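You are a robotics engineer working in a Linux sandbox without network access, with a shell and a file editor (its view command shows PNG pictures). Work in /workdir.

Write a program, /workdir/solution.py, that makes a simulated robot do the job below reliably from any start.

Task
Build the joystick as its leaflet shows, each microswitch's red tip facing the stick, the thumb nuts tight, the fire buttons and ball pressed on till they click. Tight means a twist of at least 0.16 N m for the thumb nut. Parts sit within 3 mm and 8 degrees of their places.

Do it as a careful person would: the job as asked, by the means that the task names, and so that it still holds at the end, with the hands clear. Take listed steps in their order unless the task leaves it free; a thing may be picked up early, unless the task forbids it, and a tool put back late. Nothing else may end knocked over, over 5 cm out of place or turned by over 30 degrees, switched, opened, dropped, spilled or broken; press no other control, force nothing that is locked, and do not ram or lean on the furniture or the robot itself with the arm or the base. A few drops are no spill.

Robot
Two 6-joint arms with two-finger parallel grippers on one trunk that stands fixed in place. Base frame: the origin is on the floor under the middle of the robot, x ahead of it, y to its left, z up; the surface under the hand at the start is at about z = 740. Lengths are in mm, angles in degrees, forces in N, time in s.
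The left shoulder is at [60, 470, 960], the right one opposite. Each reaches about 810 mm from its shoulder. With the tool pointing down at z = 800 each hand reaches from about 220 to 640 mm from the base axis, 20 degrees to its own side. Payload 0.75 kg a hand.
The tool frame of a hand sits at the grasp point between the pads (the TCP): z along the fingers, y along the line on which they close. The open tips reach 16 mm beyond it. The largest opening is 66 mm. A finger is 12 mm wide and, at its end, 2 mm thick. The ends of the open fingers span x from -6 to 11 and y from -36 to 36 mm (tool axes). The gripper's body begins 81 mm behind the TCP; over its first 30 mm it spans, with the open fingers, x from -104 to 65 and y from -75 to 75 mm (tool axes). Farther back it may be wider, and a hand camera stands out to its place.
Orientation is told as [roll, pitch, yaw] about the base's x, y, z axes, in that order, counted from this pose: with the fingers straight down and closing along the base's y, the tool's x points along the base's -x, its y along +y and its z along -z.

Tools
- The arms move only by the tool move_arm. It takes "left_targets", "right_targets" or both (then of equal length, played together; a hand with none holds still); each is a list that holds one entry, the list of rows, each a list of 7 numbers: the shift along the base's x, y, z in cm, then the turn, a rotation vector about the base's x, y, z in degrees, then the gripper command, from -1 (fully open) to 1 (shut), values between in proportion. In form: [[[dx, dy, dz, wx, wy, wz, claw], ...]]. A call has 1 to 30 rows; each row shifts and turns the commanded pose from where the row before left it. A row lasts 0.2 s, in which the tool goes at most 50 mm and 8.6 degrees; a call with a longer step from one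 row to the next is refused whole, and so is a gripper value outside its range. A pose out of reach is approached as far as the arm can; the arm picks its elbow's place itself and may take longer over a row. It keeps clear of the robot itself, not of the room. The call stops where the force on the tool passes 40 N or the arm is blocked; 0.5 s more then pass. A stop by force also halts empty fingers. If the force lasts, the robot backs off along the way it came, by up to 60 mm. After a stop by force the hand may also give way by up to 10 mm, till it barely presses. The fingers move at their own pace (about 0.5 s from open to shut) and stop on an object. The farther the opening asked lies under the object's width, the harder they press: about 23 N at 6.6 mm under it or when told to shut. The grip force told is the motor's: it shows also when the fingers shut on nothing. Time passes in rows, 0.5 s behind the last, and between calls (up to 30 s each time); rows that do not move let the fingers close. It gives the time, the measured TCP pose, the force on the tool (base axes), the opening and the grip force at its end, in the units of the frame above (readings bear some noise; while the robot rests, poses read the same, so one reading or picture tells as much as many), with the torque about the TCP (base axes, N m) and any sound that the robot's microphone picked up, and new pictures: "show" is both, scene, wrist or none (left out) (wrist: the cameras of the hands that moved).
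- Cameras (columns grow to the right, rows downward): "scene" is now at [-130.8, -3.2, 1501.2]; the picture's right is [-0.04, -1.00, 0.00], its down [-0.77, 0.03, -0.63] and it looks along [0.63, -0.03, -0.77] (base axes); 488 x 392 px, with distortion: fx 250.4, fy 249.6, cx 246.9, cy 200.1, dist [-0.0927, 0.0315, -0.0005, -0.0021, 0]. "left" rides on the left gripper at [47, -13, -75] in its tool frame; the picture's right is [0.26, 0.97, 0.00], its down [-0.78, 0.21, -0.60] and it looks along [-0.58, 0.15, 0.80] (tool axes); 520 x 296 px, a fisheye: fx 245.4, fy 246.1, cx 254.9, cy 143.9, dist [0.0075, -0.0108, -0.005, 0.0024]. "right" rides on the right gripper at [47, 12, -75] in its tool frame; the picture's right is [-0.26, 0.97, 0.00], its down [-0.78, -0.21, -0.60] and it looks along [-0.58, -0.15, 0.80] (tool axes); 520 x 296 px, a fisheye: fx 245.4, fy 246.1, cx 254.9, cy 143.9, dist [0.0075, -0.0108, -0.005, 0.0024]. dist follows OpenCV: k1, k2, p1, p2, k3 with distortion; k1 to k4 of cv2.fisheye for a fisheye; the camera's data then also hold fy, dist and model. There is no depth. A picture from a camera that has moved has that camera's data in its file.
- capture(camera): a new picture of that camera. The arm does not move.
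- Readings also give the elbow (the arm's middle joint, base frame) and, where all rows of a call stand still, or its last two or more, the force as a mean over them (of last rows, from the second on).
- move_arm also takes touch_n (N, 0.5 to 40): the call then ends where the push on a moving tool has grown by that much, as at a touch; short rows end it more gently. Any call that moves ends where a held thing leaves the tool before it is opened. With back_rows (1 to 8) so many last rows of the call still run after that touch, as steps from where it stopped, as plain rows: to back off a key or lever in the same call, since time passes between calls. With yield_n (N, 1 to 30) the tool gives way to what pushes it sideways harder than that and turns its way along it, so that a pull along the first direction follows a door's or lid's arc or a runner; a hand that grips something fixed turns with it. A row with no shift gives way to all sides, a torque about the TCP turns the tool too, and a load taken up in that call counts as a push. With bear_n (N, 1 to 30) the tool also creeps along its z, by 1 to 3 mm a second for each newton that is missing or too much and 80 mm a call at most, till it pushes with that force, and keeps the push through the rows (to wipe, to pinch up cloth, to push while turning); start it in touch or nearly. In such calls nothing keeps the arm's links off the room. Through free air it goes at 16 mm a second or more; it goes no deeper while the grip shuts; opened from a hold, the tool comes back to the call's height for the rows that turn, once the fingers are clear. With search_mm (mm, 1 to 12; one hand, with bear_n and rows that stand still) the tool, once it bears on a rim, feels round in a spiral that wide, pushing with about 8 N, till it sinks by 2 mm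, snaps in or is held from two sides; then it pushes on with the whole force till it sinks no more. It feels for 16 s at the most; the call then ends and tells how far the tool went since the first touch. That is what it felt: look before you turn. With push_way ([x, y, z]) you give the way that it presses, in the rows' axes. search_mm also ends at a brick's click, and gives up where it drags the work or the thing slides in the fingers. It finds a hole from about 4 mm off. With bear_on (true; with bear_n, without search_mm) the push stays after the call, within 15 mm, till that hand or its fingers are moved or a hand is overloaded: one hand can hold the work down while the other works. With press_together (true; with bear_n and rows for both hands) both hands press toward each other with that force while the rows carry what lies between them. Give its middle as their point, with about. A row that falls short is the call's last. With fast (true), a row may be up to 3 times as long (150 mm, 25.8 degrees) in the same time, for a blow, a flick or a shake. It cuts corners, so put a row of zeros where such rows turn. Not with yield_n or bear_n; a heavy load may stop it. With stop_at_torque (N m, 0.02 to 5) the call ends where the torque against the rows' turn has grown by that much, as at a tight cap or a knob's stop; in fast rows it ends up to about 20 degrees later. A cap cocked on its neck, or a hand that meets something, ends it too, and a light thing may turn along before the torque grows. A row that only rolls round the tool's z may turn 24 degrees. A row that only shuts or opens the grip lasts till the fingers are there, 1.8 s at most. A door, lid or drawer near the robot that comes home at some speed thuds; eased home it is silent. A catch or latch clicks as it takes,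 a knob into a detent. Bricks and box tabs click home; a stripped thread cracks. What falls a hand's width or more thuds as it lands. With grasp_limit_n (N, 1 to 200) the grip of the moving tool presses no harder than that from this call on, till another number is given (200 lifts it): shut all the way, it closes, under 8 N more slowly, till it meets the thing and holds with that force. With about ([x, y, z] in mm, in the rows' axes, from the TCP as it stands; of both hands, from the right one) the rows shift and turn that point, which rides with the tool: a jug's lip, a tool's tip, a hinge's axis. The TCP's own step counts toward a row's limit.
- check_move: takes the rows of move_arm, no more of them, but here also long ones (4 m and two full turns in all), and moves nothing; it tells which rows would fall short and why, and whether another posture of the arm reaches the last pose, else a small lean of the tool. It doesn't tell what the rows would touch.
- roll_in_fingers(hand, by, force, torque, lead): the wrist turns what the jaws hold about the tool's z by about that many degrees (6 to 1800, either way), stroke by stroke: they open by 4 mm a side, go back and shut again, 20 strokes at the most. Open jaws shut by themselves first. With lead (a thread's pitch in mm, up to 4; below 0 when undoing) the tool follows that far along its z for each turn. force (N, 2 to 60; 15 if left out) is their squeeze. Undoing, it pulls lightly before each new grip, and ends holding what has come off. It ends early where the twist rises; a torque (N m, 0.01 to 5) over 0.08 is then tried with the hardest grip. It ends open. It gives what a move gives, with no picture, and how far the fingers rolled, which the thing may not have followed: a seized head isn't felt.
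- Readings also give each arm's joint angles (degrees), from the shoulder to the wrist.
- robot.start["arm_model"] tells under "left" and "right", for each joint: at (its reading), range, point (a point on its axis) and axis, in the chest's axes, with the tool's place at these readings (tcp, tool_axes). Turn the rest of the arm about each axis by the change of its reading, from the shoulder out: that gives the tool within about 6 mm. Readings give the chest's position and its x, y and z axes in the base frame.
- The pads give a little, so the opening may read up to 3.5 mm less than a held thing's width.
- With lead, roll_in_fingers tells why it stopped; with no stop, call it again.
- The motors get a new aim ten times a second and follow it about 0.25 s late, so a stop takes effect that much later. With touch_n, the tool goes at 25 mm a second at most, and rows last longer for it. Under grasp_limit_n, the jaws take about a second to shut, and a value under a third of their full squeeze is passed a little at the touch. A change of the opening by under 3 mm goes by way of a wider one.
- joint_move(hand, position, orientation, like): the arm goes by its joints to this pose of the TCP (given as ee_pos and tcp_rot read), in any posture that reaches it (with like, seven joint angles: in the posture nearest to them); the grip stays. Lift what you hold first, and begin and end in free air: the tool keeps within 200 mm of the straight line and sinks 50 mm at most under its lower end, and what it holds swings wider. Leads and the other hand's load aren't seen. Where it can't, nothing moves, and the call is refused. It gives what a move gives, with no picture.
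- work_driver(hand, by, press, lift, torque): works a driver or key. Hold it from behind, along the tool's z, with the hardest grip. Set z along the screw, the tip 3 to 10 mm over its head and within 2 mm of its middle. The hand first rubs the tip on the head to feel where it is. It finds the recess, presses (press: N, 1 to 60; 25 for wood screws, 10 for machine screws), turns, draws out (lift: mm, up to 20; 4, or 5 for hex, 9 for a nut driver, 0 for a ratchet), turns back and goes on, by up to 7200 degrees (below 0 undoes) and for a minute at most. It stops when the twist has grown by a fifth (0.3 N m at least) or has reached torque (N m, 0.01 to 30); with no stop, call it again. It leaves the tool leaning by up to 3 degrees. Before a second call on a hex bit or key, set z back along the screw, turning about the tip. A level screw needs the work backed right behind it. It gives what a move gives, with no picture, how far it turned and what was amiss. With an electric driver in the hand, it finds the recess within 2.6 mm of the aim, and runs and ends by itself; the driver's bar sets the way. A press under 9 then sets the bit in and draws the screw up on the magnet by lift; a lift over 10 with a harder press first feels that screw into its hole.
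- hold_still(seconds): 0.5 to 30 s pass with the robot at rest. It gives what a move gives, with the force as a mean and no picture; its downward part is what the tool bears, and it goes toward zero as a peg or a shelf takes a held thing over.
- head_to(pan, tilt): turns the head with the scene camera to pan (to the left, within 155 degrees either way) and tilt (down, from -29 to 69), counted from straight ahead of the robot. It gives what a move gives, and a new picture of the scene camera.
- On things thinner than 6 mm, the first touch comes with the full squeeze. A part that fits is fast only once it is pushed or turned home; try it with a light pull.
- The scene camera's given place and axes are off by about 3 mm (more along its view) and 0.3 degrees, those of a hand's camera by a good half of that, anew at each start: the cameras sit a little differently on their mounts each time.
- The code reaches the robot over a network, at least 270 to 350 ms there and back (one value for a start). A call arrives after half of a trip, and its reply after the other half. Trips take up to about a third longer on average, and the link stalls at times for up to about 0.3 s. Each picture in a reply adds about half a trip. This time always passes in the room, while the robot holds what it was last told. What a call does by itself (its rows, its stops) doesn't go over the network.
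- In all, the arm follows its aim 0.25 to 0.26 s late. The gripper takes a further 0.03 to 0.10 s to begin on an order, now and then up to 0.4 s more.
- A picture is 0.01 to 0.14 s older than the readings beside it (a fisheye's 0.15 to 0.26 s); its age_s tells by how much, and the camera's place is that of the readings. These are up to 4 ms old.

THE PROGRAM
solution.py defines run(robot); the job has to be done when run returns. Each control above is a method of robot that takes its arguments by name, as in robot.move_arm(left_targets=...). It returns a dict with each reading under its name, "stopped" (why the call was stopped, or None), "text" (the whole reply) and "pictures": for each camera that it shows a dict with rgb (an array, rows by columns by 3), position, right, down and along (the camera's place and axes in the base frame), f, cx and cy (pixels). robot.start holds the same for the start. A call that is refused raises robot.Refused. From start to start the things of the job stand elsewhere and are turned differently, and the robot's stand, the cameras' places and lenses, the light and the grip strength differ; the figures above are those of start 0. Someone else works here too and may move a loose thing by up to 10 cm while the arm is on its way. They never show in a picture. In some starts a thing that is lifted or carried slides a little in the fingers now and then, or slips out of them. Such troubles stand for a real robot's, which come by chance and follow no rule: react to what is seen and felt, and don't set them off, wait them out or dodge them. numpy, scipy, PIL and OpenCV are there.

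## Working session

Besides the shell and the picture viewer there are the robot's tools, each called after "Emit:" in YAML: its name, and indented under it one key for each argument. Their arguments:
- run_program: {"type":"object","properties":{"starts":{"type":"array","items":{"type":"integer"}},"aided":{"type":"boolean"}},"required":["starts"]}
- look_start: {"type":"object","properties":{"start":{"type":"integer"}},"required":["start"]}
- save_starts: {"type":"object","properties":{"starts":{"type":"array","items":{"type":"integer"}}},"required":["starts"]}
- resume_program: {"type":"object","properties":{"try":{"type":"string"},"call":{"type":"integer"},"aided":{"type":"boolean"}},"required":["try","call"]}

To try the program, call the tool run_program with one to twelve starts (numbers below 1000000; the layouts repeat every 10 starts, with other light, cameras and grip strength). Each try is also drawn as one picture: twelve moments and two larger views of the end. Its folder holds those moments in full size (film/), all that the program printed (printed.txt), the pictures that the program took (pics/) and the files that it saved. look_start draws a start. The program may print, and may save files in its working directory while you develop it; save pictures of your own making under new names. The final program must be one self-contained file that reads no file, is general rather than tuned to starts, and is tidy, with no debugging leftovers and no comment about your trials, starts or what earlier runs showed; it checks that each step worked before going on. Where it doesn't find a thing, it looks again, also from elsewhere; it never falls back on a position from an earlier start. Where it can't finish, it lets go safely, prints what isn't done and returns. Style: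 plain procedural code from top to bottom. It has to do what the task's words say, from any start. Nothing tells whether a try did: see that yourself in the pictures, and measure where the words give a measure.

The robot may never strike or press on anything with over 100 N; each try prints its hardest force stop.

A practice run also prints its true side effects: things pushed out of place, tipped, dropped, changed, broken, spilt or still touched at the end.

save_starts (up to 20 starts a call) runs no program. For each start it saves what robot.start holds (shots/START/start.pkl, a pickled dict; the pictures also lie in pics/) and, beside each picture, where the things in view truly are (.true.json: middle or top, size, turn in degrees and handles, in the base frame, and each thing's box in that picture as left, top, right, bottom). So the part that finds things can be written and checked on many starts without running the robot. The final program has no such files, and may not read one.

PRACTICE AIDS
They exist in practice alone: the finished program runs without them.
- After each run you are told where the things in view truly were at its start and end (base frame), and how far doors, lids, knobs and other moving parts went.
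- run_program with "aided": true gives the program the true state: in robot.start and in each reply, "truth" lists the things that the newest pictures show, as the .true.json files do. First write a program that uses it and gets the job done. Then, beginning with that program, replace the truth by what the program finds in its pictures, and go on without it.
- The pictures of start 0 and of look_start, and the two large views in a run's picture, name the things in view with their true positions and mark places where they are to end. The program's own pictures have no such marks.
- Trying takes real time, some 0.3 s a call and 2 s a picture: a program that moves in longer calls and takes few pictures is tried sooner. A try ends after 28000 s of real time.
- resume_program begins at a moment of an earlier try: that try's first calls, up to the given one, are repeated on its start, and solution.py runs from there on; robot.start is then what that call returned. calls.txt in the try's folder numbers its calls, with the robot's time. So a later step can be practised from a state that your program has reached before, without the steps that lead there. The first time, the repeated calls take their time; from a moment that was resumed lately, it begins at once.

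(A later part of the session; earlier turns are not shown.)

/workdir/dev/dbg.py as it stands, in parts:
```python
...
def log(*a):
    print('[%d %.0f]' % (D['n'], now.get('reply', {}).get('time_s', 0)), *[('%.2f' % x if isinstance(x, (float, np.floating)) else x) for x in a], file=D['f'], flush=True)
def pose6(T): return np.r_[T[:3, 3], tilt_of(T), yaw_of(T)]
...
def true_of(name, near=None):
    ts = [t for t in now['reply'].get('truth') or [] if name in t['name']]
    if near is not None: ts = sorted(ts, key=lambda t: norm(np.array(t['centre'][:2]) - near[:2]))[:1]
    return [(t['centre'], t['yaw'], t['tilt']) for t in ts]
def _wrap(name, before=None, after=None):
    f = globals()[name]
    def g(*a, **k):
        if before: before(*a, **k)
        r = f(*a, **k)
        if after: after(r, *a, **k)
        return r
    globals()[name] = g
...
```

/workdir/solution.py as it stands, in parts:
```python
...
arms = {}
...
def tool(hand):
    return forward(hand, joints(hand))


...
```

```bash
cd /workdir && cat dev/x2.py dev/e52.py dev/sum.sh; cd dev && (OMP_NUM_THREADS=1 timeout 400 python sim.py 0 2 2>&1 | tail -8)
```

```text
PATIENCE = 4
def _tool_axes(hand, e): return (inv(tool(hand))[:3, :3] @ known['case'][:3, :3] @ (e*(1, 1, 0)))[:2]
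def _cp(prefix): checkpoint('%s_%d' % (prefix, D['n']))
def _tr(kind, seat): 
    c = true_of('case'); t = true_of(kind, (known['case'] @ seat)[:3, 3]) if 'case' in known else []
    if not (c and t): return t, c
    return 'true', (inv(flat(*c[0][0][:2], 740, c[0][1]) @ seat) @ np.r_[t[0][0], 1])[:3], 'yaw %.0f' % wrap(t[0][1] - c[0][1] - yaw_of(seat)), 'tilt', t[0][2], 'case', c[0][0][:2], c[0][1]
_wrap('enter', lambda h, s: (D.update(seat=s), log('ENTER', arms[h]['held']['kind'], h, pose6(s), 'err', part_error(h, s), 'in hand', arms[h]['held']['pose'][:3, 3], 'q', joints(h).round())), lambda r, h, s: (D.pop('seat'), log('IN', part_error(h, s))))
_wrap('put_in', lambda h: _cp('put_' + arms[h]['held']['kind']))
_wrap('bring_home', lambda h: _cp('home_' + built[-1][0]), lambda r, h: (log('DONE', built[-1][0]), _cp('done_' + built[-1][0])))
_wrap('get_ready', None, lambda r: (log('CASE', r, pose6(known['case']) if 'case' in known else None, true_of('case')), _cp('ready' if r else 'case')))
_wrap('lose_thing', lambda h: (log('LOST', arms[h]['held']['kind'], 'at', (tool(h) @ arms[h]['held']['pose'])[:3, 3]), D.update(lost=arms[h]['held']['kind'])))
_wrap('read_table', None, lambda r: 'lost' in D and log('LANDED', true_of(D.pop('lost'))))
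_wrap('let_go', lambda h, *a: D.update(n0=D['n']), lambda r, h, *a: D['n'] - D['n0'] > 4 and log('WEDGED', D['n'] - D['n0']))
_wrap('line_up', lambda h, g: D.update(n0=D['n']), lambda r, h, g: log('  lined', part_error(h, D['seat']), D['n']-D['n0']))
_wrap('see_fitted', None, lambda r, h: log('FITTED', built[-1][0], None if r is None else six(r), *_tr(*built[-1])))
_wrap('bear', None, lambda r, h, f: log('BEAR', f, force(h), apply(inv(known['case']) @ tool(h), TIP), 'clicks', now['clicks']))
_wrap('feel_floor', lambda h, s: D.update(z0=known['case'][2, 3]), lambda r, h, s: log('  floor shift', known['case'][2, 3] - D['z0']))
_wrap('tamp', lambda h, p: log('TAMP'))
_wrap('take_back', lambda h, p: log('TAKE BACK'))
_wrap('rub', lambda h, s, r, p: log('  rub', r))
_wrap('drag_case', lambda p: log('DRAG', p['hand'], pose6(known['case']), pose6(p['poses'][-1])), lambda r, p: log(' dragged'))
_wrap('grip_nut', None, lambda r, h, s, *a: log('NUT', r, opening(h), *_tr('nut', s)))
_wrap('roll', lambda h, *a, **k: D.update(r0=read_joints(h)[5]), lambda r, h, a, *x, **k: log(' roll', a, k, 'ran' if r else 'STOP', read_joints(h)[5] - D['r0'], opening(h), now['reply'][h + '_grip_force']))
_wrap('recover', lambda t: (D.pop('seat', 0), log('TROUBLE', t, '@', ' < '.join(f.name for f in traceback.extract_tb(t.__traceback__)[::-1] if f.name != 'g'))))
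_wrap('examine', None, lambda r, h, k, g, *a, **x: log(' examine', h, k, pose6(g), None if r is None else pose6(r), true_of(k, g[:3, 3])))
_step_to = step_to
def step_to(hand, path, free=True, **k):
    r = _step_to(hand, path, free, **k)
    if not free and 'seat' in D and arms[hand]['held'] and 'case' in known: log('   at', part_error(hand, D['seat']), 'F', force(hand).round())
    return r
_run = run
def run(robot):
    try: _run(robot)
    except Exception: log(traceback.format_exc())
    log('END', [k for k, _ in built])
_wrap('touch_down', lambda h: D.update(z1=apply(tool(h), TIP)[2], n1=D['n']), lambda r, h: log('TOUCH went', D['z1'] - apply(tool(h), TIP)[2], 'steps', D['n'] - D['n1'], 'at', apply(tool(h), TIP)[2] - TABLE, opening(h), force(h)))
_wrap('see_fallen', None, lambda r, p, k, at: r is not None and log('FALLEN p%d' % p['id'], k, r[:3, 3], r[:3, 2], true_of(k, r[:3, 3])))
_see_held = see_held
def see_held(hand, pic):
    _see_held(hand, pic); h = arms[hand]['held']; T = tool(hand) @ h['pose']
    if h['kind'] == 'shaft': log('HELD p%d' % pic['id'], h['kind'], 'tilt', tilt_of(T), 'foot', h['pose'][:3, 3], 'true', true_of(h['kind'], T[:3, 3]))
def topple(kind):
    get_bearings(); T = find(kind); places, costs = free_places(kind)
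    M = frame(turn=(0, FALLEN[kind], 0)) @ flat(0, 0, -HULL[kind][:, 2].max() / 2); M = raised(M, -apply(M, HULL[kind])[:, 2].min())
    saved = HOLDS[kind]; HOLDS[kind] = saved[-1:]
    plan = plan_move(kind, T, np.r_[places @ M, places @ M @ flat(0, 0, 0, 180)], np.r_[costs, costs] + np.random.default_rng(D['n']).uniform(0, 8, 2 * len(costs)))
    HOLDS[kind] = saved; log('TOPPLE', _plan(plan))
    if np.isfinite(plan['cost']): take(plan); lay_down(plan['hand'], plan['to']); D['block'] = D['n'] % 2
_plan_move = plan_move
def plan_move(kind, T, *a, **k):
    if has_fallen(T) and D.pop('block', 0): log('BLOCKED'); return dict(cost=np.inf)
    return _plan_move(kind, T, *a, **k)
_fetch = fetch
def fetch(kind):
    chosen = int(round(abs(now['robot'].start['left_ee_pos'][0]) * 10 + abs(now['robot'].start['right_ee_pos'][1]) * 10)) % 5 < 2
    if kind in FALLEN and chosen and len(free_seats(kind)) == 1 and not D.get('t' + kind):
        D['t' + kind] = 1; topple(kind)
    _fetch(kind)
#!/bin/bash
# sum.sh RUN : one line per start
cd /workdir; for d in runs/$1_*; do echo "$(basename $d): $(grep -E 'DONE|CASE True' $d/log.txt | sed -E 's/.*DONE //;s/.*CASE True.*/case/' | cut -c1-3 | tr '\n' ' ') | $(tail -1 $d/log.txt | cut -d' ' -f1,2) $(tail -1 $d/printed.txt | cut -c1-100)"; grep -E "TROUBLE|LANDED|WEDGED|TAKE BACK|Error|heard: [^s]" $d/log.txt | sed 's/ < build_in < persist//' | cut -c1-150 | sed 's/^/     /' | head -${2:-6}; done
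ok 2 of 2 moves 4.5 11s
```

```bash
cd /workdir && cat dev/dbg.py | head -90; ls runs | tail -14; ls runs/047_start32 | head -20; head -c 600 runs/047_start32/calls.txt; ls shots | head -30
```

```text
# ---- development wrapper
import pickle, time, os, traceback
np.set_printoptions(suppress=True, linewidth=200, precision=1)
D = dict(n=0, pics=0, f=open('log.txt', 'w') if os.path.basename(os.getcwd())[:1].isdigit() or True else None)
def log(*a):
    print('[%d %.0f]' % (D['n'], now.get('reply', {}).get('time_s', 0)), *[('%.2f' % x if isinstance(x, (float, np.floating)) else x) for x in a], file=D['f'], flush=True)
def pose6(T): return np.r_[T[:3, 3], tilt_of(T), yaw_of(T)]
_call = call
def call(name, **a):
    r = _call(name, **a); D['n'] += 1
    if r.get('stopped') or name not in ('move_arm', 'capture') or 'out of reach' in r['text'] or 'heard' in r['text'] or 'click' in r['text'] or name == 'x':
        log('  CALL', name, {k: v for k, v in a.items() if 'targets' not in k}, (r.get('stopped') or '')[:90], '|', 'REACH' * ('out of reach' in r['text']), [l for l in r['text'].split('\n') if l.startswith('heard')] or '')
    return r
_develop = develop
def develop(camera):
    p = _develop(camera); D['pics'] += 1; p['id'] = D['pics']; os.makedirs('dbg', exist_ok=True)
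    pickle.dump(dict({k: v for k, v in p.items() if k not in ('smooth',)}, camera=camera, truth=now['reply'].get('truth'), n=D['n'], bodies=bodies(),
                     mount=arms[camera]['mount'] if camera in HANDS else None, held=arms[camera]['held'] if camera in HANDS else None), open('dbg/p%03d.pkl' % p['id'], 'wb'))
    return p
_fit = fit
def fit(pic, solids, guess, doubt, *a, **k):
    t = time.process_time(); out = _fit(pic, solids, guess, doubt, *a, **k); kind = next((n for n, s in SOLIDS.items() if s is solids), 'several')
    log('  fit p%d' % pic['id'], kind, 'q', out[1], pose6(out[0]), 'moved', six(inv(guess) @ out[0]))
    pickle.dump(dict(id=pic['id'], kind=kind, solids=solids, guess=guess, T=out[0], q=out[1], doubt=doubt, a=a, k=k), open('dbg/fits.pkl', 'ab'))
    return out
def checkpoint(name):
    pickle.dump(dict(arms=arms, now={k: v for k, v in now.items() if k != 'robot'}, known=known, built=built, sightings=sightings, n=D['n']), open('cp_%s.pkl' % name, 'wb'))
    log('CHECKPOINT', name)
def restore(robot, path):
    s = pickle.load(open(path, 'rb')); arms.update(s['arms']); now.update(s['now'], robot=robot, reply=robot.start); known.update(s['known']); built[:] = s['built']; sightings[:] = s['sightings']; D['n'] = s['n']
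    now['scene']['id'] = 0; now.setdefault('clicks', 0)
def true_of(name, near=None):
    ts = [t for t in now['reply'].get('truth') or [] if name in t['name']]
    if near is not None: ts = sorted(ts, key=lambda t: norm(np.array(t['centre'][:2]) - near[:2]))[:1]
    return [(t['centre'], t['yaw'], t['tilt']) for t in ts]
def _wrap(name, before=None, after=None):
    f = globals()[name]
    def g(*a, **k):
        if before: before(*a, **k)
        r = f(*a, **k)
        if after: after(r, *a, **k)
        return r
    globals()[name] = g
def _plan(p): return 'none' if 'hand' not in p else '%s %s cost %.1f tilt %.0f at %s q %s' % (p['hand'], p['kind'], p['cost'], 180-tilt_of(p['grip']), pose6(p['at']), solve(p['hand'], p['at'] @ p['grip']).round()) + (' to %s' % pose6(p['to']) if 'to' in p else '')
_wrap("take", lambda p, **k: log("TAKE", _plan(p)), lambda r, p, **k: log(' taken, width', opening(p['hand']), 'force', now['reply'][p['hand']+'_contact_force']))
_wrap('add_sighting', None, lambda r, h, *a, **k: log(' offset', h, arms[h]['offset'], pose6(r)))
_wrap('lay_down', lambda h, p: log('LAY', pose6(p)))
_wrap('settle', lambda h, g, *a, **k: D.update(e0=apply(tool(h), TIP)-apply(g, TIP), n0=D['n']), lambda r, h, g, *a, **k: log('  settle', D['e0'], '->', apply(tool(h), TIP)-apply(g, TIP), D['n']-D['n0']))
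_wrap('survey', lambda: log('SURVEY'))
_drive = drive
def drive(hand, commands, *a, **k):
    c0, q0, t0 = arms[hand]['command'].copy(), read_joints(hand), now['reply']['time_s']; ok = _drive(hand, commands, *a, **k)
    pickle.dump(dict(h=hand, c0=c0, q0=q0, cs=np.array(commands), c1=arms[hand]['command'].copy(), q=read_joints(hand), ok=ok, n=D['n'], t0=t0, t=now['reply']['time_s'], k=k,
                     f=now['reply'][hand+'_contact_force'], held=(arms[hand]['held'] or {}).get('kind')), open('moves.pkl', 'ab'))
    return ok
def force(h): return np.array(now['reply'][h+'_contact_force'])
046_start46
046_start47
047_start32
047_start35
047_start36
047_start37
047_start40
047_start41
047_start42
047_start43
047_start44
047_start45
047_start48
047_start49
calls.txt
cp_case_115.pkl
cp_case_49.pkl
cp_case_64.pkl
cp_case_80.pkl
cp_case_95.pkl
cp_done_bush_168.pkl
cp_done_button_789.pkl
cp_done_cover_354.pkl
cp_done_gate_324.pkl
cp_done_nut_537.pkl
cp_done_nut_763.pkl
cp_done_shaft_299.pkl
cp_done_switch_192.pkl
cp_done_switch_216.pkl
cp_done_switch_243.pkl
cp_done_switch_269.pkl
cp_home_bush_156.pkl
cp_home_button_787.pkl
cp_home_cover_353.pkl
1 2.9 s move_arm
2 4.0 s move_arm
3 5.5 s move_arm
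4 6.5 s move_arm
5 10.2 s move_arm
6 13.1 s move_arm
7 14.2 s move_arm
8 15.6 s move_arm
9 16.7 s move_arm
10 20.4 s move_arm
11 21.8 s head_to
12 22.4 s capture
13 27.6 s move_arm
14 28.7 s move_arm
15 35.4 s move_arm
16 36.4 s move_arm
17 42.9 s move_arm
18 44.0 s move_arm
19 50.5 s move_arm
20 55.8 s move_arm
21 56.9 s move_arm
22 63.3 s move_arm
23 64.4 s move_arm
24 69.0 s move_arm
25 70.1 s move_arm
26 76.8 s move_arm
27 77.1 s capture
28 82.4 s move_arm
29 83.5 s move_arm
30 88.9 s move_arm
31 89.2 s capture
32 95.9 s move_arm
33 96.9 s0
1
10
11
12
13
14
15
16
17
18
19
2
20
21
22
23
24
25
26
27
28
29
3
4
5
6
7
8
9
```

```bash
cd /workdir && sed -e "s/% 5 < 2/% 4 == 0/; s/if kind in FALLEN and chosen/if kind == 'button' and chosen/" dev/e52.py > dev/e53.py && cat >> dev/e53.py <<'EOF'
_wrap('has_tipped', None, lambda r, h: r and log('TIPPED', arms[h]['held']['kind'], pose6(tool(h) @ arms[h]['held']['pose']), true_of(arms[h]['held']['kind'], (tool(h) @ arms[h]['held']['pose'])[:3, 3])))
EOF
./build.sh dev/dbg.py dev/x2.py dev/e53.py && python -m py_compile solution.py && mkdir -p tmp/src_ctx11a && cp src/* tmp/src_ctx11a/ && grep -n "def locate" -A22 src/c_edge.py | head -40
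```

```text
(no output)
```

Emit:
run_program:
  starts: [50,51,52,53,54,55,56,57,58,59,63,64]
  aided: true

```text
start 50: the program ran to its end; ended at 2087 s after 881 calls; force stops 0; side effects: none; picture: runs/048_start50/film.png
truly, at the start (base frame, mm): joystick case middle [365.0, 152.0, 765.0], turned -120.0 degrees; centring bush middle [506.0, 42.0, 746.0], turned 173.0 degrees; microswitch middle [373.0, -44.0, 745.0], turned 110.0 degrees; microswitch middle [449.0, 321.0, 745.0], turned -61.0 degrees; microswitch middle [587.0, 475.0, 745.0], turned -64.0 degrees; microswitch middle [633.0, 53.0, 745.0], turned -82.0 degrees; stick shaft middle [671.0, 302.0, 788.0], turned -79.0 degrees; gate plate middle [632.0, 294.0, 761.0], turned -79.0 degrees; joystick cover middle [618.0, -105.0, 747.0], turned -92.0 degrees; dust washer middle [436.0, -190.0, 745.0], turned -69.0 degrees; thumb nut middle [536.0, 89.0, 747.0], turned 77.0 degrees; fire button middle [675.0, 188.0, 754.0], turned -32.0 degrees; thumb nut middle [451.0, -60.0, 747.0], turned 41.0 degrees; fire button middle [583.0, 193.0, 754.0], turned 83.0 degrees; ball top middle [351.0, -150.0, 756.0], turned 14.0 degrees; parts rest middle [649.0, 298.0, 749.0], turned -79.0 degrees
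truly, at the end (base frame, mm): joystick case middle [269.0, 4.0, 765.0], turned 79.0 degrees; stick shaft middle [266.0, -13.0, 788.0], turned 87.0 degrees; gate plate middle [265.0, -15.0, 774.0], turned -100.0 degrees; joystick cover middle [268.0, 4.0, 787.0], turned 79.0 degrees; dust washer middle [266.0, -13.0, 799.0], turned -80.0 degrees; thumb nut middle [284.0, 81.0, 791.0], turned -19.0 degrees; fire button middle [250.0, 52.0, 781.0], turned -116.0 degrees; thumb nut middle [254.0, -74.0, 791.0], turned -10.0 degrees; fire button middle [303.0, 42.0, 781.0], turned 70.0 degrees; ball top middle [266.0, -13.0, 832.0], turned 3.0 degrees; four keycap middle [481.0, -480.0, 746.0], turned -85.0 degrees; five keycap middle [483.0, -427.0, 746.0], turned -65.0 degrees; equals keycap middle [539.0, -477.0, 746.0], turned -77.0 degrees; three keycap middle [534.0, -427.0, 746.0], turned -112.0 degrees; keypad case middle [522.0, -610.0, 749.0], turned -90.0 degrees; nine keycap middle [588.0, -478.0, 746.0], turned -71.0 degrees
Trying again, as the case did not come up.
Trying again, as the switch is not where it was.
The joystick is built.

start 51: the program ran to its end; ended at 2190 s after 894 calls; force stops 0; side effects: none; picture: runs/048_start51/film.png
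truly, at the start (base frame, mm): joystick case middle [567.0, -64.0, 765.0], turned -91.0 degrees; centring bush middle [639.0, 96.0, 746.0], turned 145.0 degrees; microswitch middle [463.0, 126.0, 745.0], turned 128.0 degrees; microswitch middle [377.0, 292.0, 745.0], turned 54.0 degrees; microswitch middle [593.0, 326.0, 745.0], turned -151.0 degrees; microswitch middle [492.0, 202.0, 745.0], turned -105.0 degrees; stick shaft middle [683.0, 220.0, 788.0], turned -91.0 degrees; gate plate middle [643.0, 220.0, 761.0], turned -91.0 degrees; joystick cover middle [626.0, -324.0, 747.0], turned 83.0 degrees; dust washer middle [378.0, -209.0, 745.0], turned -57.0 degrees; thumb nut middle [444.0, -160.0, 747.0], turned 15.0 degrees; fire button middle [389.0, 77.0, 754.0], turned 179.0 degrees; thumb nut middle [461.0, -253.0, 747.0], turned -122.0 degrees; fire button middle [461.0, -44.0, 754.0], turned 121.0 degrees; ball top middle [298.0, -218.0, 756.0], turned 115.0 degrees
truly, at the end (base frame, mm): joystick case middle [268.0, -70.0, 765.0], turned -103.0 degrees; joystick cover middle [269.0, -71.0, 787.0], turned -103.0 degrees; dust washer middle [272.0, -53.0, 799.0], turned -161.0 degrees; thumb nut middle [285.0, 7.0, 791.0], turned 143.0 degrees; fire button middle [233.0, -107.0, 781.0], turned -94.0 degrees; thumb nut middle [251.0, -147.0, 791.0], turned 132.0 degrees; fire button middle [285.0, -119.0, 781.0], turned 33.0 degrees; ball top middle [272.0, -52.0, 832.0], turned -169.0 degrees; eight keycap middle [480.0, -468.0, 746.0], turned -105.0 degrees; plus keycap middle [483.0, -522.0, 746.0], turned -68.0 degrees; five keycap middle [483.0, -577.0, 746.0], turned -65.0 degrees; four keycap middle [481.0, -630.0, 746.0], turned -85.0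 degrees; one keycap middle [534.0, -519.0, 746.0], turned -96.0 degrees; seven keycap middle [535.0, -468.0, 746.0], turned -114.0 degrees; three keycap middle [534.0, -577.0, 746.0], turned -112.0 degrees; equals keycap middle [539.0, -627.0, 746.0], turned -77.0 degrees
Trying again, as the bush did not come up.
Trying again, as the bush is not where it was.
The joystick is built.

start 52: the program ran to its end; ended at 1835 s after 776 calls; force stops 0; side effects: none; picture: runs/048_start52/film.png
truly, at the start (base frame, mm): joystick case middle [560.0, 75.0, 765.0], turned 23.0 degrees; centring bush middle [422.0, 282.0, 746.0], turned 36.0 degrees; microswitch middle [461.0, 333.0, 745.0], turned -172.0 degrees; microswitch middle [387.0, 92.0, 745.0], turned -117.0 degrees; microswitch middle [352.0, 242.0, 745.0], turned 157.0 degrees; microswitch middle [407.0, 156.0, 745.0], turned -99.0 degrees; stick shaft middle [648.0, 252.0, 788.0], turned -83.0 degrees; gate plate middle [609.0, 248.0, 761.0], turned -83.0 degrees; joystick cover middle [627.0, -195.0, 747.0], turned -87.0 degrees; dust washer middle [392.0, -240.0, 745.0], turned -163.0 degrees; thumb nut middle [519.0, -49.0, 747.0], turned -155.0 degrees; fire button middle [478.0, -317.0, 754.0], turned 27.0 degrees; thumb nut middle [475.0, -145.0, 747.0], turned -168.0 degrees; fire button middle [474.0, -257.0, 754.0], turned 26.0 degrees; ball top middle [356.0, -8.0, 756.0], turned 53.0 degrees; parts rest middle [627.0, 250.0, 749.0], turned -83.0 degrees
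truly, at the end (base frame, mm): joystick case middle [266.0, -52.0, 765.0], turned -95.0 degrees; microswitch middle [248.0, -42.0, 765.0], turned 175.0 degrees; microswitch middle [276.0, -54.0, 765.0], turned -95.0 degrees; microswitch middle [260.0, -14.0, 765.0], turned 85.0 degrees; microswitch middle [288.0, -26.0, 765.0], turned -5.0 degrees; stick shaft middle [268.0, -33.0, 788.0], turned 84.0 degrees; gate plate middle [268.0, -34.0, 774.0], turned 85.0 degrees; joystick cover middle [266.0, -52.0, 787.0], turned -95.0 degrees; dust washer middle [268.0, -33.0, 799.0], turned 61.0 degrees; thumb nut middle [260.0, -130.0, 791.0], turned 133.0 degrees; fire button middle [289.0, -98.0, 781.0], turned 142.0 degrees; thumb nut middle [273.0, 27.0, 791.0], turned 162.0 degrees; fire button middle [236.0, -94.0, 781.0], turned 140.0 degrees; ball top middle [268.0, -33.0, 832.0], turned -132.0 degrees; plus keycap middle [483.0, -472.0, 746.0], turned -68.0 degrees; five keycap middle [483.0, -527.0, 746.0], turned -65.0 degrees
The joystick is built.

start 53: the program ran to its end; ended at 1884 s after 782 calls; force stops 0; side effects: none; picture: runs/048_start53/film.png
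truly, at the start (base frame, mm): joystick case middle [364.0, -24.0, 765.0], turned 123.0 degrees; microswitch middle [702.0, 300.0, 745.0], turned 24.0 degrees; microswitch middle [377.0, 155.0, 745.0], turned 82.0 degrees; microswitch middle [401.0, 231.0, 745.0], turned -179.0 degrees; microswitch middle [475.0, 304.0, 745.0], turned 56.0 degrees; stick shaft middle [536.0, 191.0, 788.0], turned -65.0 degrees; gate plate middle [500.0, 174.0, 761.0], turned -65.0 degrees; joystick cover middle [653.0, -160.0, 747.0], turned -88.0 degrees; dust washer middle [519.0, 36.0, 745.0], turned 33.0 degrees; thumb nut middle [578.0, -335.0, 747.0], turned 5.0 degrees; fire button middle [447.0, -415.0, 754.0], turned -102.0 degrees; thumb nut middle [666.0, -326.0, 747.0], turned 146.0 degrees; fire button middle [516.0, -48.0, 754.0], turned 130.0 degrees; ball top middle [362.0, -205.0, 756.0], turned -72.0 degrees; parts rest middle [516.0, 181.0, 749.0], turned -65.0 degrees
truly, at the end (base frame, mm): joystick case middle [275.0, -39.0, 765.0], turned -93.0 degrees; stick shaft middle [277.0, -20.0, 788.0], turned 177.0 degrees; joystick cover middle [275.0, -39.0, 787.0], turned -94.0 degrees; dust washer middle [277.0, -20.0, 799.0], turned 91.0 degrees; thumb nut middle [270.0, -118.0, 791.0], turned 1.0 degrees; fire button middle [300.0, -84.0, 781.0], turned 119.0 degrees; thumb nut middle [280.0, 40.0, 791.0], turned 16.0 degrees; fire button middle [246.0, -81.0, 781.0], turned -70.0 degrees; ball top middle [277.0, -20.0, 832.0], turned 104.0 degrees; eight keycap middle [480.0, -468.0, 746.0], turned -105.0 degrees; plus keycap middle [483.0, -522.0, 746.0], turned -68.0 degrees; five keycap middle [483.0, -577.0, 746.0], turned -65.0 degrees; four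 keycap middle [481.0, -630.0, 746.0], turned -85.0 degrees; seven keycap middle [535.0, -468.0, 746.0], turned -114.0 degrees; one keycap middle [534.0, -519.0, 746.0], turned -96.0 degrees; three keycap middle [534.0, -577.0, 746.0], turned -112.0 degrees
The joystick is built.

start 54: the program ran to its end; ended at 2109 s after 892 calls; force stops 1, the hardest at 40 N; side effects: none; picture: runs/048_start54/film.png
truly, at the start (base frame, mm): joystick case middle [549.0, -72.0, 765.0], turned -112.0 degrees; centring bush middle [334.0, 83.0, 746.0], turned -176.0 degrees; microswitch middle [427.0, 150.0, 745.0], turned 68.0 degrees; microswitch middle [403.0, 2.0, 745.0], turned 9.0 degrees; microswitch middle [507.0, 259.0, 745.0], turned 102.0 degrees; microswitch middle [641.0, 162.0, 745.0], turned 9.0 degrees; stick shaft middle [572.0, 149.0, 788.0], turned -69.0 degrees; gate plate middle [535.0, 135.0, 761.0], turned -69.0 degrees; joystick cover middle [607.0, -359.0, 747.0], turned 79.0 degrees; dust washer middle [677.0, -187.0, 745.0], turned -141.0 degrees; thumb nut middle [408.0, -408.0, 747.0], turned 142.0 degrees; fire button middle [493.0, -294.0, 754.0], turned 4.0 degrees; thumb nut middle [431.0, 67.0, 747.0], turned 138.0 degrees; fire button middle [519.0, -214.0, 754.0], turned 140.0 degrees; ball top middle [416.0, -87.0, 756.0], turned -75.0 degrees; parts rest middle [552.0, 141.0, 749.0], turned -69.0 degrees
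truly, at the end (base frame, mm): joystick case middle [289.0, -48.0, 765.0], turned -107.0 degrees; stick shaft middle [295.0, -30.0, 788.0], turned 176.0 degrees; gate plate middle [294.0, -31.0, 774.0], turned -107.0 degrees; joystick cover middle [288.0, -48.0, 787.0], turned -107.0 degrees; dust washer middle [295.0, -30.0, 799.0], turned 10.0 degrees; thumb nut middle [266.0, -124.0, 791.0], turned 152.0 degrees; fire button middle [250.0, -83.0, 781.0], turned 56.0 degrees; thumb nut middle [312.0, 27.0, 791.0], turned -86.0 degrees; fire button middle [302.0, -98.0, 781.0], turned -24.0 degrees; ball top middle [294.0, -30.0, 832.0], turned 89.0 degrees; eight keycap middle [480.0, -518.0, 746.0], turned -105.0 degrees; plus keycap middle [483.0, -572.0, 746.0], turned -68.0 degrees; five keycap middle [483.0, -627.0, 746.0], turned -65.0 degrees; seven keycap middle [535.0, -518.0, 746.0], turned -114.0 degrees; one keycap middle [534.0, -569.0, 746.0], turned -96.0 degrees; three keycap middle [534.0, -627.0, 746.0], turned -112.0 degrees
Trying again, as the fingers did not get down to the switch.
Trying again, as the nut is not where it was.
The joystick is built.

start 55: the program ran to its end; ended at 2074 s after 863 calls; force stops 0; side effects: none; picture: runs/048_start55/film.png
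truly, at the start (base frame, mm): joystick case middle [475.0, 161.0, 765.0], turned 92.0 degrees; centring bush middle [356.0, 251.0, 746.0], turned -17.0 degrees; microswitch middle [441.0, 431.0, 745.0], turned -75.0 degrees; microswitch middle [361.0, 62.0, 745.0], turned 153.0 degrees; microswitch middle [457.0, 309.0, 745.0], turned 46.0 degrees; microswitch middle [615.0, 162.0, 745.0], turned -38.0 degrees; stick shaft middle [651.0, 290.0, 788.0], turned -108.0 degrees; gate plate middle [613.0, 302.0, 761.0], turned -108.0 degrees; joystick cover middle [599.0, -120.0, 747.0], turned -86.0 degrees; dust washer middle [337.0, -181.0, 745.0], turned 148.0 degrees; thumb nut middle [478.0, -10.0, 747.0], turned 134.0 degrees; fire button middle [578.0, 84.0, 754.0], turned 176.0 degrees; thumb nut middle [390.0, -12.0, 747.0], turned -96.0 degrees; fire button middle [585.0, 24.0, 754.0], turned -156.0 degrees; ball top middle [319.0, -51.0, 756.0], turned -117.0 degrees; parts rest middle [630.0, 297.0, 749.0], turned -108.0 degrees
truly, at the end (base frame, mm): joystick case middle [262.0, -43.0, 765.0], turned -76.0 degrees; joystick cover middle [262.0, -42.0, 787.0], turned -75.0 degrees; dust washer middle [258.0, -25.0, 799.0], turned 75.0 degrees; thumb nut middle [282.0, -120.0, 791.0], turned -100.0 degrees; fire button middle [300.0, -78.0, 781.0], turned -74.0 degrees; thumb nut middle [243.0, 33.0, 791.0], turned -118.0 degrees; fire button middle [247.0, -92.0, 781.0], turned -176.0 degrees; ball top middle [258.0, -25.0, 832.0], turned 1.0 degrees; five keycap middle [483.0, -477.0, 746.0], turned -65.0 degrees; four keycap middle [481.0, -530.0, 746.0], turned -85.0 degrees; plus keycap middle [483.0, -422.0, 746.0], turned -68.0 degrees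; eight keycap middle [480.0, -368.0, 746.0], turned -105.0 degrees; three keycap middle [534.0, -477.0, 746.0], turned -112.0 degrees; equals keycap middle [539.0, -527.0, 746.0], turned -77.0 degrees; one keycap middle [534.0, -419.0, 746.0], turned -96.0 degrees; seven keycap middle [535.0, -368.0, 746.0], turned -114.0 degrees
Trying again, as the nut is cocked on its stud.
The joystick is built.

start 56: the program ran to its end; ended at 2005 s after 853 calls; force stops 0; side effects: none; picture: runs/048_start56/film.png
truly, at the start (base frame, mm): joystick case middle [608.0, -92.0, 765.0], turned 28.0 degrees; centring bush middle [438.0, -89.0, 746.0], turned 87.0 degrees; microswitch middle [561.0, 100.0, 745.0], turned -73.0 degrees; microswitch middle [428.0, 270.0, 745.0], turned -77.0 degrees; microswitch middle [512.0, 156.0, 745.0], turned -124.0 degrees; microswitch middle [367.0, -29.0, 745.0], turned 55.0 degrees; stick shaft middle [667.0, 123.0, 788.0], turned -93.0 degrees; gate plate middle [627.0, 125.0, 761.0], turned -93.0 degrees; joystick cover middle [620.0, -360.0, 747.0], turned 106.0 degrees; dust washer middle [406.0, -277.0, 745.0], turned -160.0 degrees; thumb nut middle [499.0, -315.0, 747.0], turned -80.0 degrees; fire button middle [404.0, -147.0, 754.0], turned 120.0 degrees; thumb nut middle [314.0, -347.0, 747.0], turned -160.0 degrees; fire button middle [495.0, -446.0, 754.0], turned 13.0 degrees; ball top middle [454.0, 34.0, 756.0], turned 158.0 degrees; memory card middle [700.0, 558.0, 788.0], turned -90.0 degrees
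truly, at the end (base frame, mm): joystick case middle [254.0, -44.0, 765.0], turned -89.0 degrees; joystick cover middle [255.0, -44.0, 787.0], turned -90.0 degrees; dust washer middle [255.0, -25.0, 799.0], turned 112.0 degrees; thumb nut middle [255.0, -123.0, 791.0], turned -68.0 degrees; fire button middle [228.0, -88.0, 781.0], turned 166.0 degrees; thumb nut middle [254.0, 35.0, 791.0], turned -35.0 degrees; fire button middle [282.0, -87.0, 781.0], turned 7.0 degrees; ball top middle [255.0, -26.0, 832.0], turned 54.0 degrees; eight keycap middle [481.0, -518.0, 746.0], turned -105.0 degrees; plus keycap middle [484.0, -572.0, 746.0], turned -68.0 degrees; five keycap middle [483.0, -626.0, 746.0], turned -65.0 degrees; seven keycap middle [535.0, -517.0, 746.0], turned -114.0 degrees; one keycap middle [534.0, -569.0, 746.0], turned -96.0 degrees; four keycap middle [481.0, -679.0, 746.0], turned -85.0 degrees; three keycap middle [535.0, -626.0, 746.0], turned -112.0 degrees; two keycap middle [591.0, -517.0, 746.0], turned -93.0 degrees
The joystick is built.

start 57: the program ran to its end; ended at 1861 s after 770 calls; force stops 0; side effects: none; picture: runs/048_start57/film.png
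truly, at the start (base frame, mm): joystick case middle [577.0, 145.0, 765.0], turned 173.0 degrees; centring bush middle [339.0, 157.0, 746.0], turned -175.0 degrees; microswitch middle [486.0, 415.0, 745.0], turned -98.0 degrees; microswitch middle [474.0, 262.0, 745.0], turned 101.0 degrees; microswitch middle [414.0, 303.0, 745.0], turned 86.0 degrees; microswitch middle [340.0, 358.0, 745.0], turned -131.0 degrees; stick shaft middle [657.0, 336.0, 788.0], turned -93.0 degrees; gate plate middle [617.0, 338.0, 761.0], turned -93.0 degrees; joystick cover middle [622.0, -99.0, 747.0], turned -88.0 degrees; dust washer middle [466.0, -83.0, 745.0], turned 61.0 degrees; thumb nut middle [567.0, 27.0, 747.0], turned -58.0 degrees; fire button middle [354.0, -220.0, 754.0], turned 50.0 degrees; thumb nut middle [495.0, -237.0, 747.0], turned 53.0 degrees; fire button middle [512.0, 41.0, 754.0], turned 50.0 degrees; ball top middle [415.0, -145.0, 756.0], turned -162.0 degrees; eight keycap middle [481.0, -318.0, 746.0], turned -105.0 degrees
truly, at the end (base frame, mm): joystick case middle [294.0, -28.0, 765.0], turned -102.0 degrees; stick shaft middle [299.0, -10.0, 788.0], turned 63.0 degrees; joystick cover middle [295.0, -28.0, 787.0], turned -102.0 degrees; dust washer middle [299.0, -11.0, 799.0], turned -86.0 degrees; thumb nut middle [311.0, 49.0, 791.0], turned 52.0 degrees; fire button middle [259.0, -65.0, 781.0], turned -97.0 degrees; thumb nut middle [277.0, -105.0, 791.0], turned -47.0 degrees; fire button middle [312.0, -77.0, 781.0], turned 148.0 degrees; ball top middle [299.0, -10.0, 832.0], turned 5.0 degrees; four keycap middle [481.0, -479.0, 746.0], turned -85.0 degrees; five keycap middle [483.0, -426.0, 746.0], turned -65.0 degrees; plus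 keycap middle [483.0, -372.0, 746.0], turned -68.0 degrees; equals keycap middle [539.0, -477.0, 746.0], turned -77.0 degrees; three keycap middle [535.0, -426.0, 746.0], turned -112.0 degrees; eight keycap middle [481.0, -318.0, 746.0], turned -105.0 degrees; keypad case middle [522.0, -610.0, 749.0], turned -90.0 degrees
The joystick is built.

start 58: the program ran to its end; ended at 2146 s after 877 calls; force stops 0; side effects: none; picture: runs/048_start58/film.png
truly, at the start (base frame, mm): joystick case middle [430.0, 142.0, 765.0], turned 15.0 degrees; centring bush middle [591.0, 205.0, 746.0], turned 50.0 degrees; microswitch middle [646.0, 222.0, 745.0], turned 170.0 degrees; microswitch middle [487.0, 357.0, 745.0], turned -160.0 degrees; microswitch middle [406.0, 322.0, 745.0], turned -109.0 degrees; microswitch middle [418.0, 514.0, 745.0], turned -97.0 degrees; stick shaft middle [640.0, 347.0, 788.0], turned -56.0 degrees; gate plate middle [607.0, 324.0, 761.0], turned -56.0 degrees; joystick cover middle [594.0, -184.0, 747.0], turned -92.0 degrees; dust washer middle [449.0, -224.0, 745.0], turned -133.0 degrees; thumb nut middle [538.0, -27.0, 747.0], turned -54.0 degrees; fire button middle [403.0, -129.0, 754.0], turned 141.0 degrees; thumb nut middle [582.0, 107.0, 747.0], turned -131.0 degrees; fire button middle [375.0, 26.0, 754.0], turned 135.0 degrees; ball top middle [469.0, -141.0, 756.0], turned -98.0 degrees; eight keycap middle [481.0, -318.0, 746.0], turned -105.0 degrees
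truly, at the end (base frame, mm): joystick case middle [275.0, -31.0, 765.0], turned -94.0 degrees; joystick cover middle [276.0, -32.0, 787.0], turned -94.0 degrees; dust washer middle [277.0, -13.0, 799.0], turned 42.0 degrees; thumb nut middle [269.0, -110.0, 791.0], turned -130.0 degrees; fire button middle [246.0, -73.0, 781.0], turned -45.0 degrees; thumb nut middle [281.0, 47.0, 791.0], turned 68.0 degrees; fire button middle [299.0, -77.0, 781.0], turned 170.0 degrees; ball top middle [277.0, -13.0, 832.0], turned 76.0 degrees; four keycap middle [481.0, -479.0, 746.0], turned -85.0 degrees; five keycap middle [483.0, -426.0, 746.0], turned -65.0 degrees; plus keycap middle [483.0, -372.0, 746.0], turned -68.0 degrees; equals keycap middle [539.0, -477.0, 746.0], turned -77.0 degrees; eight keycap middle [481.0, -318.0, 746.0], turned -105.0 degrees; three keycap middle [535.0, -426.0, 746.0], turned -112.0 degrees; keypad case middle [522.0, -610.0, 749.0], turned -90.0 degrees; one keycap middle [534.0, -369.0, 746.0], turned -96.0 degrees
The joystick is built.

start 59: the program ran to its end; ended at 1989 s after 832 calls; force stops 0; side effects: none; picture: runs/048_start59/film.png
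truly, at the start (base frame, mm): joystick case middle [582.0, 62.0, 765.0], turned 179.0 degrees; centring bush middle [490.0, -101.0, 746.0], turned 121.0 degrees; microswitch middle [579.0, 400.0, 745.0], turned 115.0 degrees; microswitch middle [410.0, 271.0, 745.0], turned 172.0 degrees; microswitch middle [439.0, 380.0, 745.0], turned -98.0 degrees; microswitch middle [360.0, 101.0, 745.0], turned 71.0 degrees; stick shaft middle [583.0, 220.0, 788.0], turned -80.0 degrees; gate plate middle [544.0, 213.0, 761.0], turned -80.0 degrees; joystick cover middle [604.0, -254.0, 747.0], turned -95.0 degrees; dust washer middle [497.0, -284.0, 745.0], turned 177.0 degrees; thumb nut middle [297.0, -46.0, 747.0], turned -29.0 degrees; fire button middle [474.0, -171.0, 754.0], turned 67.0 degrees; thumb nut middle [391.0, -287.0, 747.0], turned 106.0 degrees; fire button middle [655.0, -53.0, 754.0], turned 93.0 degrees; ball top middle [432.0, -47.0, 756.0], turned 38.0 degrees; eight keycap middle [480.0, -418.0, 746.0], turned -105.0 degrees
truly, at the end (base frame, mm): joystick case middle [271.0, -46.0, 765.0], turned -96.0 degrees; microswitch middle [293.0, -20.0, 765.0], turned -6.0 degrees; microswitch middle [253.0, -36.0, 765.0], turned 174.0 degrees; microswitch middle [281.0, -48.0, 765.0], turned -96.0 degrees; microswitch middle [265.0, -8.0, 765.0], turned 84.0 degrees; stick shaft middle [272.0, -29.0, 788.0], turned 158.0 degrees; gate plate middle [273.0, -28.0, 774.0], turned 84.0 degrees; joystick cover middle [271.0, -47.0, 787.0], turned -96.0 degrees; dust washer middle [272.0, -29.0, 799.0], turned 60.0 degrees; thumb nut middle [279.0, 33.0, 791.0], turned -32.0 degrees; fire button middle [240.0, -87.0, 781.0], turned -118.0 degrees; thumb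 nut middle [262.0, -125.0, 791.0], turned 124.0 degrees; fire button middle [293.0, -93.0, 781.0], turned -40.0 degrees; ball top middle [272.0, -29.0, 832.0], turned 33.0 degrees; plus keycap middle [483.0, -472.0, 746.0], turned -68.0 degrees; five keycap middle [483.0, -527.0, 746.0], turned -65.0 degrees
Trying again, as the nut does not sit as it should.
The joystick is built.

start 63: the program ran to its end; ended at 1872 s after 770 calls; force stops 0; side effects: none; picture: runs/048_start63/film.png
truly, at the start (base frame, mm): joystick case middle [364.0, -24.0, 765.0], turned 123.0 degrees; centring bush middle [587.0, 78.0, 746.0], turned 170.0 degrees; microswitch middle [702.0, 300.0, 745.0], turned 24.0 degrees; microswitch middle [377.0, 155.0, 745.0], turned 82.0 degrees; microswitch middle [401.0, 231.0, 745.0], turned -179.0 degrees; microswitch middle [475.0, 304.0, 745.0], turned 56.0 degrees; stick shaft middle [536.0, 191.0, 788.0], turned -65.0 degrees; gate plate middle [500.0, 174.0, 761.0], turned -65.0 degrees; joystick cover middle [653.0, -160.0, 747.0], turned -88.0 degrees; dust washer middle [519.0, 36.0, 745.0], turned 33.0 degrees; thumb nut middle [578.0, -335.0, 747.0], turned 5.0 degrees; fire button middle [447.0, -415.0, 754.0], turned -102.0 degrees; thumb nut middle [666.0, -326.0, 747.0], turned 146.0 degrees; fire button middle [516.0, -48.0, 754.0], turned 130.0 degrees; ball top middle [362.0, -205.0, 756.0], turned -72.0 degrees; parts rest middle [516.0, 181.0, 749.0], turned -65.0 degrees
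truly, at the end (base frame, mm): joystick case middle [277.0, -47.0, 765.0], turned -103.0 degrees; stick shaft middle [282.0, -29.0, 788.0], turned 164.0 degrees; joystick cover middle [277.0, -47.0, 787.0], turned -103.0 degrees; dust washer middle [281.0, -30.0, 799.0], turned 79.0 degrees; thumb nut middle [259.0, -124.0, 791.0], turned -10.0 degrees; fire button middle [293.0, -96.0, 781.0], turned 110.0 degrees; thumb nut middle [294.0, 30.0, 791.0], turned -10.0 degrees; fire button middle [241.0, -84.0, 781.0], turned -78.0 degrees; ball top middle [282.0, -29.0, 832.0], turned 95.0 degrees; eight keycap middle [480.0, -468.0, 746.0], turned -105.0 degrees; plus keycap middle [483.0, -522.0, 746.0], turned -68.0 degrees; five keycap middle [483.0, -577.0, 746.0], turned -65.0 degrees; four keycap middle [481.0, -630.0, 746.0], turned -85.0 degrees; one keycap middle [534.0, -519.0, 746.0], turned -96.0 degrees; seven keycap middle [535.0, -468.0, 746.0], turned -114.0 degrees; three keycap middle [534.0, -577.0, 746.0], turned -112.0 degrees
The joystick is built.

start 64: the program ran to its end; ended at 2455 s after 1062 calls; force stops 1, the hardest at 40 N; side effects: none; picture: runs/048_start64/film.png
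truly, at the start (base frame, mm): joystick case middle [549.0, -72.0, 765.0], turned -112.0 degrees; centring bush middle [334.0, 83.0, 746.0], turned -176.0 degrees; microswitch middle [427.0, 150.0, 745.0], turned 68.0 degrees; microswitch middle [403.0, 2.0, 745.0], turned 9.0 degrees; microswitch middle [507.0, 259.0, 745.0], turned 102.0 degrees; microswitch middle [641.0, 162.0, 745.0], turned 9.0 degrees; stick shaft middle [572.0, 149.0, 788.0], turned -69.0 degrees; gate plate middle [535.0, 135.0, 761.0], turned -69.0 degrees; joystick cover middle [607.0, -359.0, 747.0], turned 79.0 degrees; dust washer middle [677.0, -187.0, 745.0], turned -141.0 degrees; thumb nut middle [408.0, -408.0, 747.0], turned 142.0 degrees; fire button middle [493.0, -294.0, 754.0], turned 4.0 degrees; thumb nut middle [431.0, 67.0, 747.0], turned 138.0 degrees; fire button middle [519.0, -214.0, 754.0], turned 140.0 degrees; ball top middle [416.0, -87.0, 756.0], turned -75.0 degrees; parts rest middle [552.0, 141.0, 749.0], turned -69.0 degrees
truly, at the end (base frame, mm): joystick case middle [292.0, -25.0, 765.0], turned -108.0 degrees; stick shaft middle [298.0, -6.0, 788.0], turned 176.0 degrees; joystick cover middle [291.0, -25.0, 787.0], turned -108.0 degrees; dust washer middle [298.0, -7.0, 799.0], turned 118.0 degrees; thumb nut middle [267.0, -100.0, 791.0], turned 151.0 degrees; fire button middle [252.0, -58.0, 781.0], turned -175.0 degrees; thumb nut middle [316.0, 51.0, 791.0], turned -89.0 degrees; fire button middle [303.0, -75.0, 781.0], turned 107.0 degrees; ball top middle [298.0, -6.0, 832.0], turned 88.0 degrees; eight keycap middle [480.0, -518.0, 746.0], turned -105.0 degrees; plus keycap middle [483.0, -572.0, 746.0], turned -68.0 degrees; five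 keycap middle [483.0, -627.0, 746.0], turned -65.0 degrees; seven keycap middle [535.0, -518.0, 746.0], turned -114.0 degrees; one keycap middle [534.0, -569.0, 746.0], turned -96.0 degrees; three keycap middle [534.0, -627.0, 746.0], turned -112.0 degrees; two keycap middle [591.0, -517.0, 746.0], turned -93.0 degrees
Trying again, as the nut does not get tight.
The joystick is built.
```

```bash
cd /workdir && dev/sum.sh 048 8 | head -70; grep -h -E "TIPPED|TOPPLE|FALLEN|BLOCKED" runs/048_*/log.txt | cut -c1-220 | head -20
```

```text
048_start50: cas bus swi swi swi swi sha gat cov nut nut but but was bal  | [881 2087] The joystick is built.
     [42 110] TROUBLE the case did not come up @ grip < take < bring_case < get_ready < persist
     [149 384] WEDGED 12
     [187 478] TROUBLE the switch is not where it was @ take < shift < fetch < fetch
048_start51: cas bus swi swi swi swi sha gat cov nut nut but but was bal  | [894 2190] The joystick is built.
     [136 366] TROUBLE the bush did not come up @ grip < take < shift < fetch < fetch
     [143 386] TROUBLE the bush is not where it was @ take < shift < fetch < fetch
     [186 493] WEDGED 6
048_start52: cas bus swi swi swi swi sha gat cov nut nut but but was bal  | [776 1834] The joystick is built.
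     [159 419] WEDGED 9
048_start53: cas bus swi swi swi swi sha gat cov nut nut but but was bal  | [782 1884] The joystick is built.
     [102 283] WEDGED 6
048_start54: cas bus swi swi swi swi sha gat cov nut nut but but was bal  | [892 2109] The joystick is built.
     [274 687] TROUBLE the fingers did not get down to the switch @ take < fetch < fetch
     [388 965] TROUBLE the nut is not where it was @ take < fetch < fetch
048_start55: cas bus swi swi swi swi sha gat cov nut nut but but was bal  | [863 2074] The joystick is built.
     [113 295] WEDGED 6
     [535 1288] TROUBLE the nut is cocked on its stud @ start_thread < enter < put_in
048_start56: cas bus swi swi swi swi sha gat cov nut nut but but was bal  | [853 2005] The joystick is built.
     [137 353] WEDGED 9
048_start57: cas bus swi swi swi swi sha gat cov nut nut but but was bal  | [770 1861] The joystick is built.
     [109 291] WEDGED 6
048_start58: cas bus swi swi swi swi sha gat cov nut nut but but was bal  | [877 2146] The joystick is built.
     [124 334] WEDGED 6
048_start59: cas bus swi swi swi swi sha gat cov nut nut but but was bal  | [832 1989] The joystick is built.
     [146 392] WEDGED 6
     [539 1312] TAKE BACK
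     [539 1312] TROUBLE the nut does not sit as it should @ take_back < grip_nut < screw_down < bring_home
048_start63: cas bus swi swi swi swi sha gat cov nut nut but but was bal  | [770 1872] The joystick is built.
     [110 300] WEDGED 9
048_start64: cas bus swi swi swi swi sha gat cov nut nut but but was bal  | [1062 2455] The joystick is built.
     [149 389] WEDGED 6
     [691 1634] TROUBLE the nut does not get tight @ screw_down < bring_home
[767 1914] TOPPLE right button cost 1.4 tilt 24 at [ 351.9 -297.   740.     0.   -89.7] q [ 16. -57. 120.  50.  31.  61.] to [ 399.1 -290.9  751.3   80.   140. ]
[783 1955] FALLEN p152 button [ 402.2 -294.5  751.1] [ 0.7 -0.7  0.2] [([417.0, -301.0, 754.0], -141.0, 80)]
[783 1955] BLOCKED
[799 1990] FALLEN p155 button [ 396.1 -300.5  751. ] [ 0.7 -0.7  0.2] [([411.0, -307.0, 753.0], -141.0, 81)]
[757 1812] TOPPLE right button cost 1.4 tilt 24 at [ 397.9 -298.3  740.     0.   135.3] q [ 40. -51. 107. -40.  39. -63.] to [ 457.5 -299.   751.3   80.   -80. ]
[776 1855] FALLEN p154 button [ 459.6 -298.5  750.9] [-0.2  1.   0.2] [([451.0, -289.0, 754.0], 15.0, 80)]
[750 1811] TOPPLE left button cost 2.6 tilt 24 at [578.6  82.8 740.    0.  165.1] q [-40. -20.  42.  14.  47. 147.] to [ 472.5 -104.   751.3   80.   -80. ]
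[766 1856] FALLEN p147 button [ 467.2 -103.2  750.5] [-0.2  1.   0.1] [([464.0, -87.0, 754.0], -115.0, 80)]
[734 1744] TOPPLE right button cost 1.9 tilt 24 at [ 498.3 -445.5  740.     0.  -116.2] q [ -8. -46.  97.  38.  38.  78.] to [ 507.9 -242.7  751.3   80.   120. ]
[750 1784] FALLEN p144 button [ 509.9 -243.7  750.8] [ 0.5 -0.8  0.2] [([514.0, -256.0, 754.0], -143.0, 80)]
[751 1839] TOPPLE left button cost 2.9 tilt 24 at [318.4 255.9 740.    0.   44.9] q [-25. -52. 108. -32.  47. -46.] to [ 422.5  -74.   751.3   80.  -100. ]
[767 1880] FALLEN p147 button [421.3 -72.9 750.9] [0.1 1.  0.1] [([427.0, -53.0, 754.0], 171.0, 80)]
[767 1880] BLOCKED
[784 1925] FALLEN p150 button [425.3 -61.3 750.8] [0.1 1.  0.1] [([431.0, -42.0, 753.0], 172.0, 81)]
```

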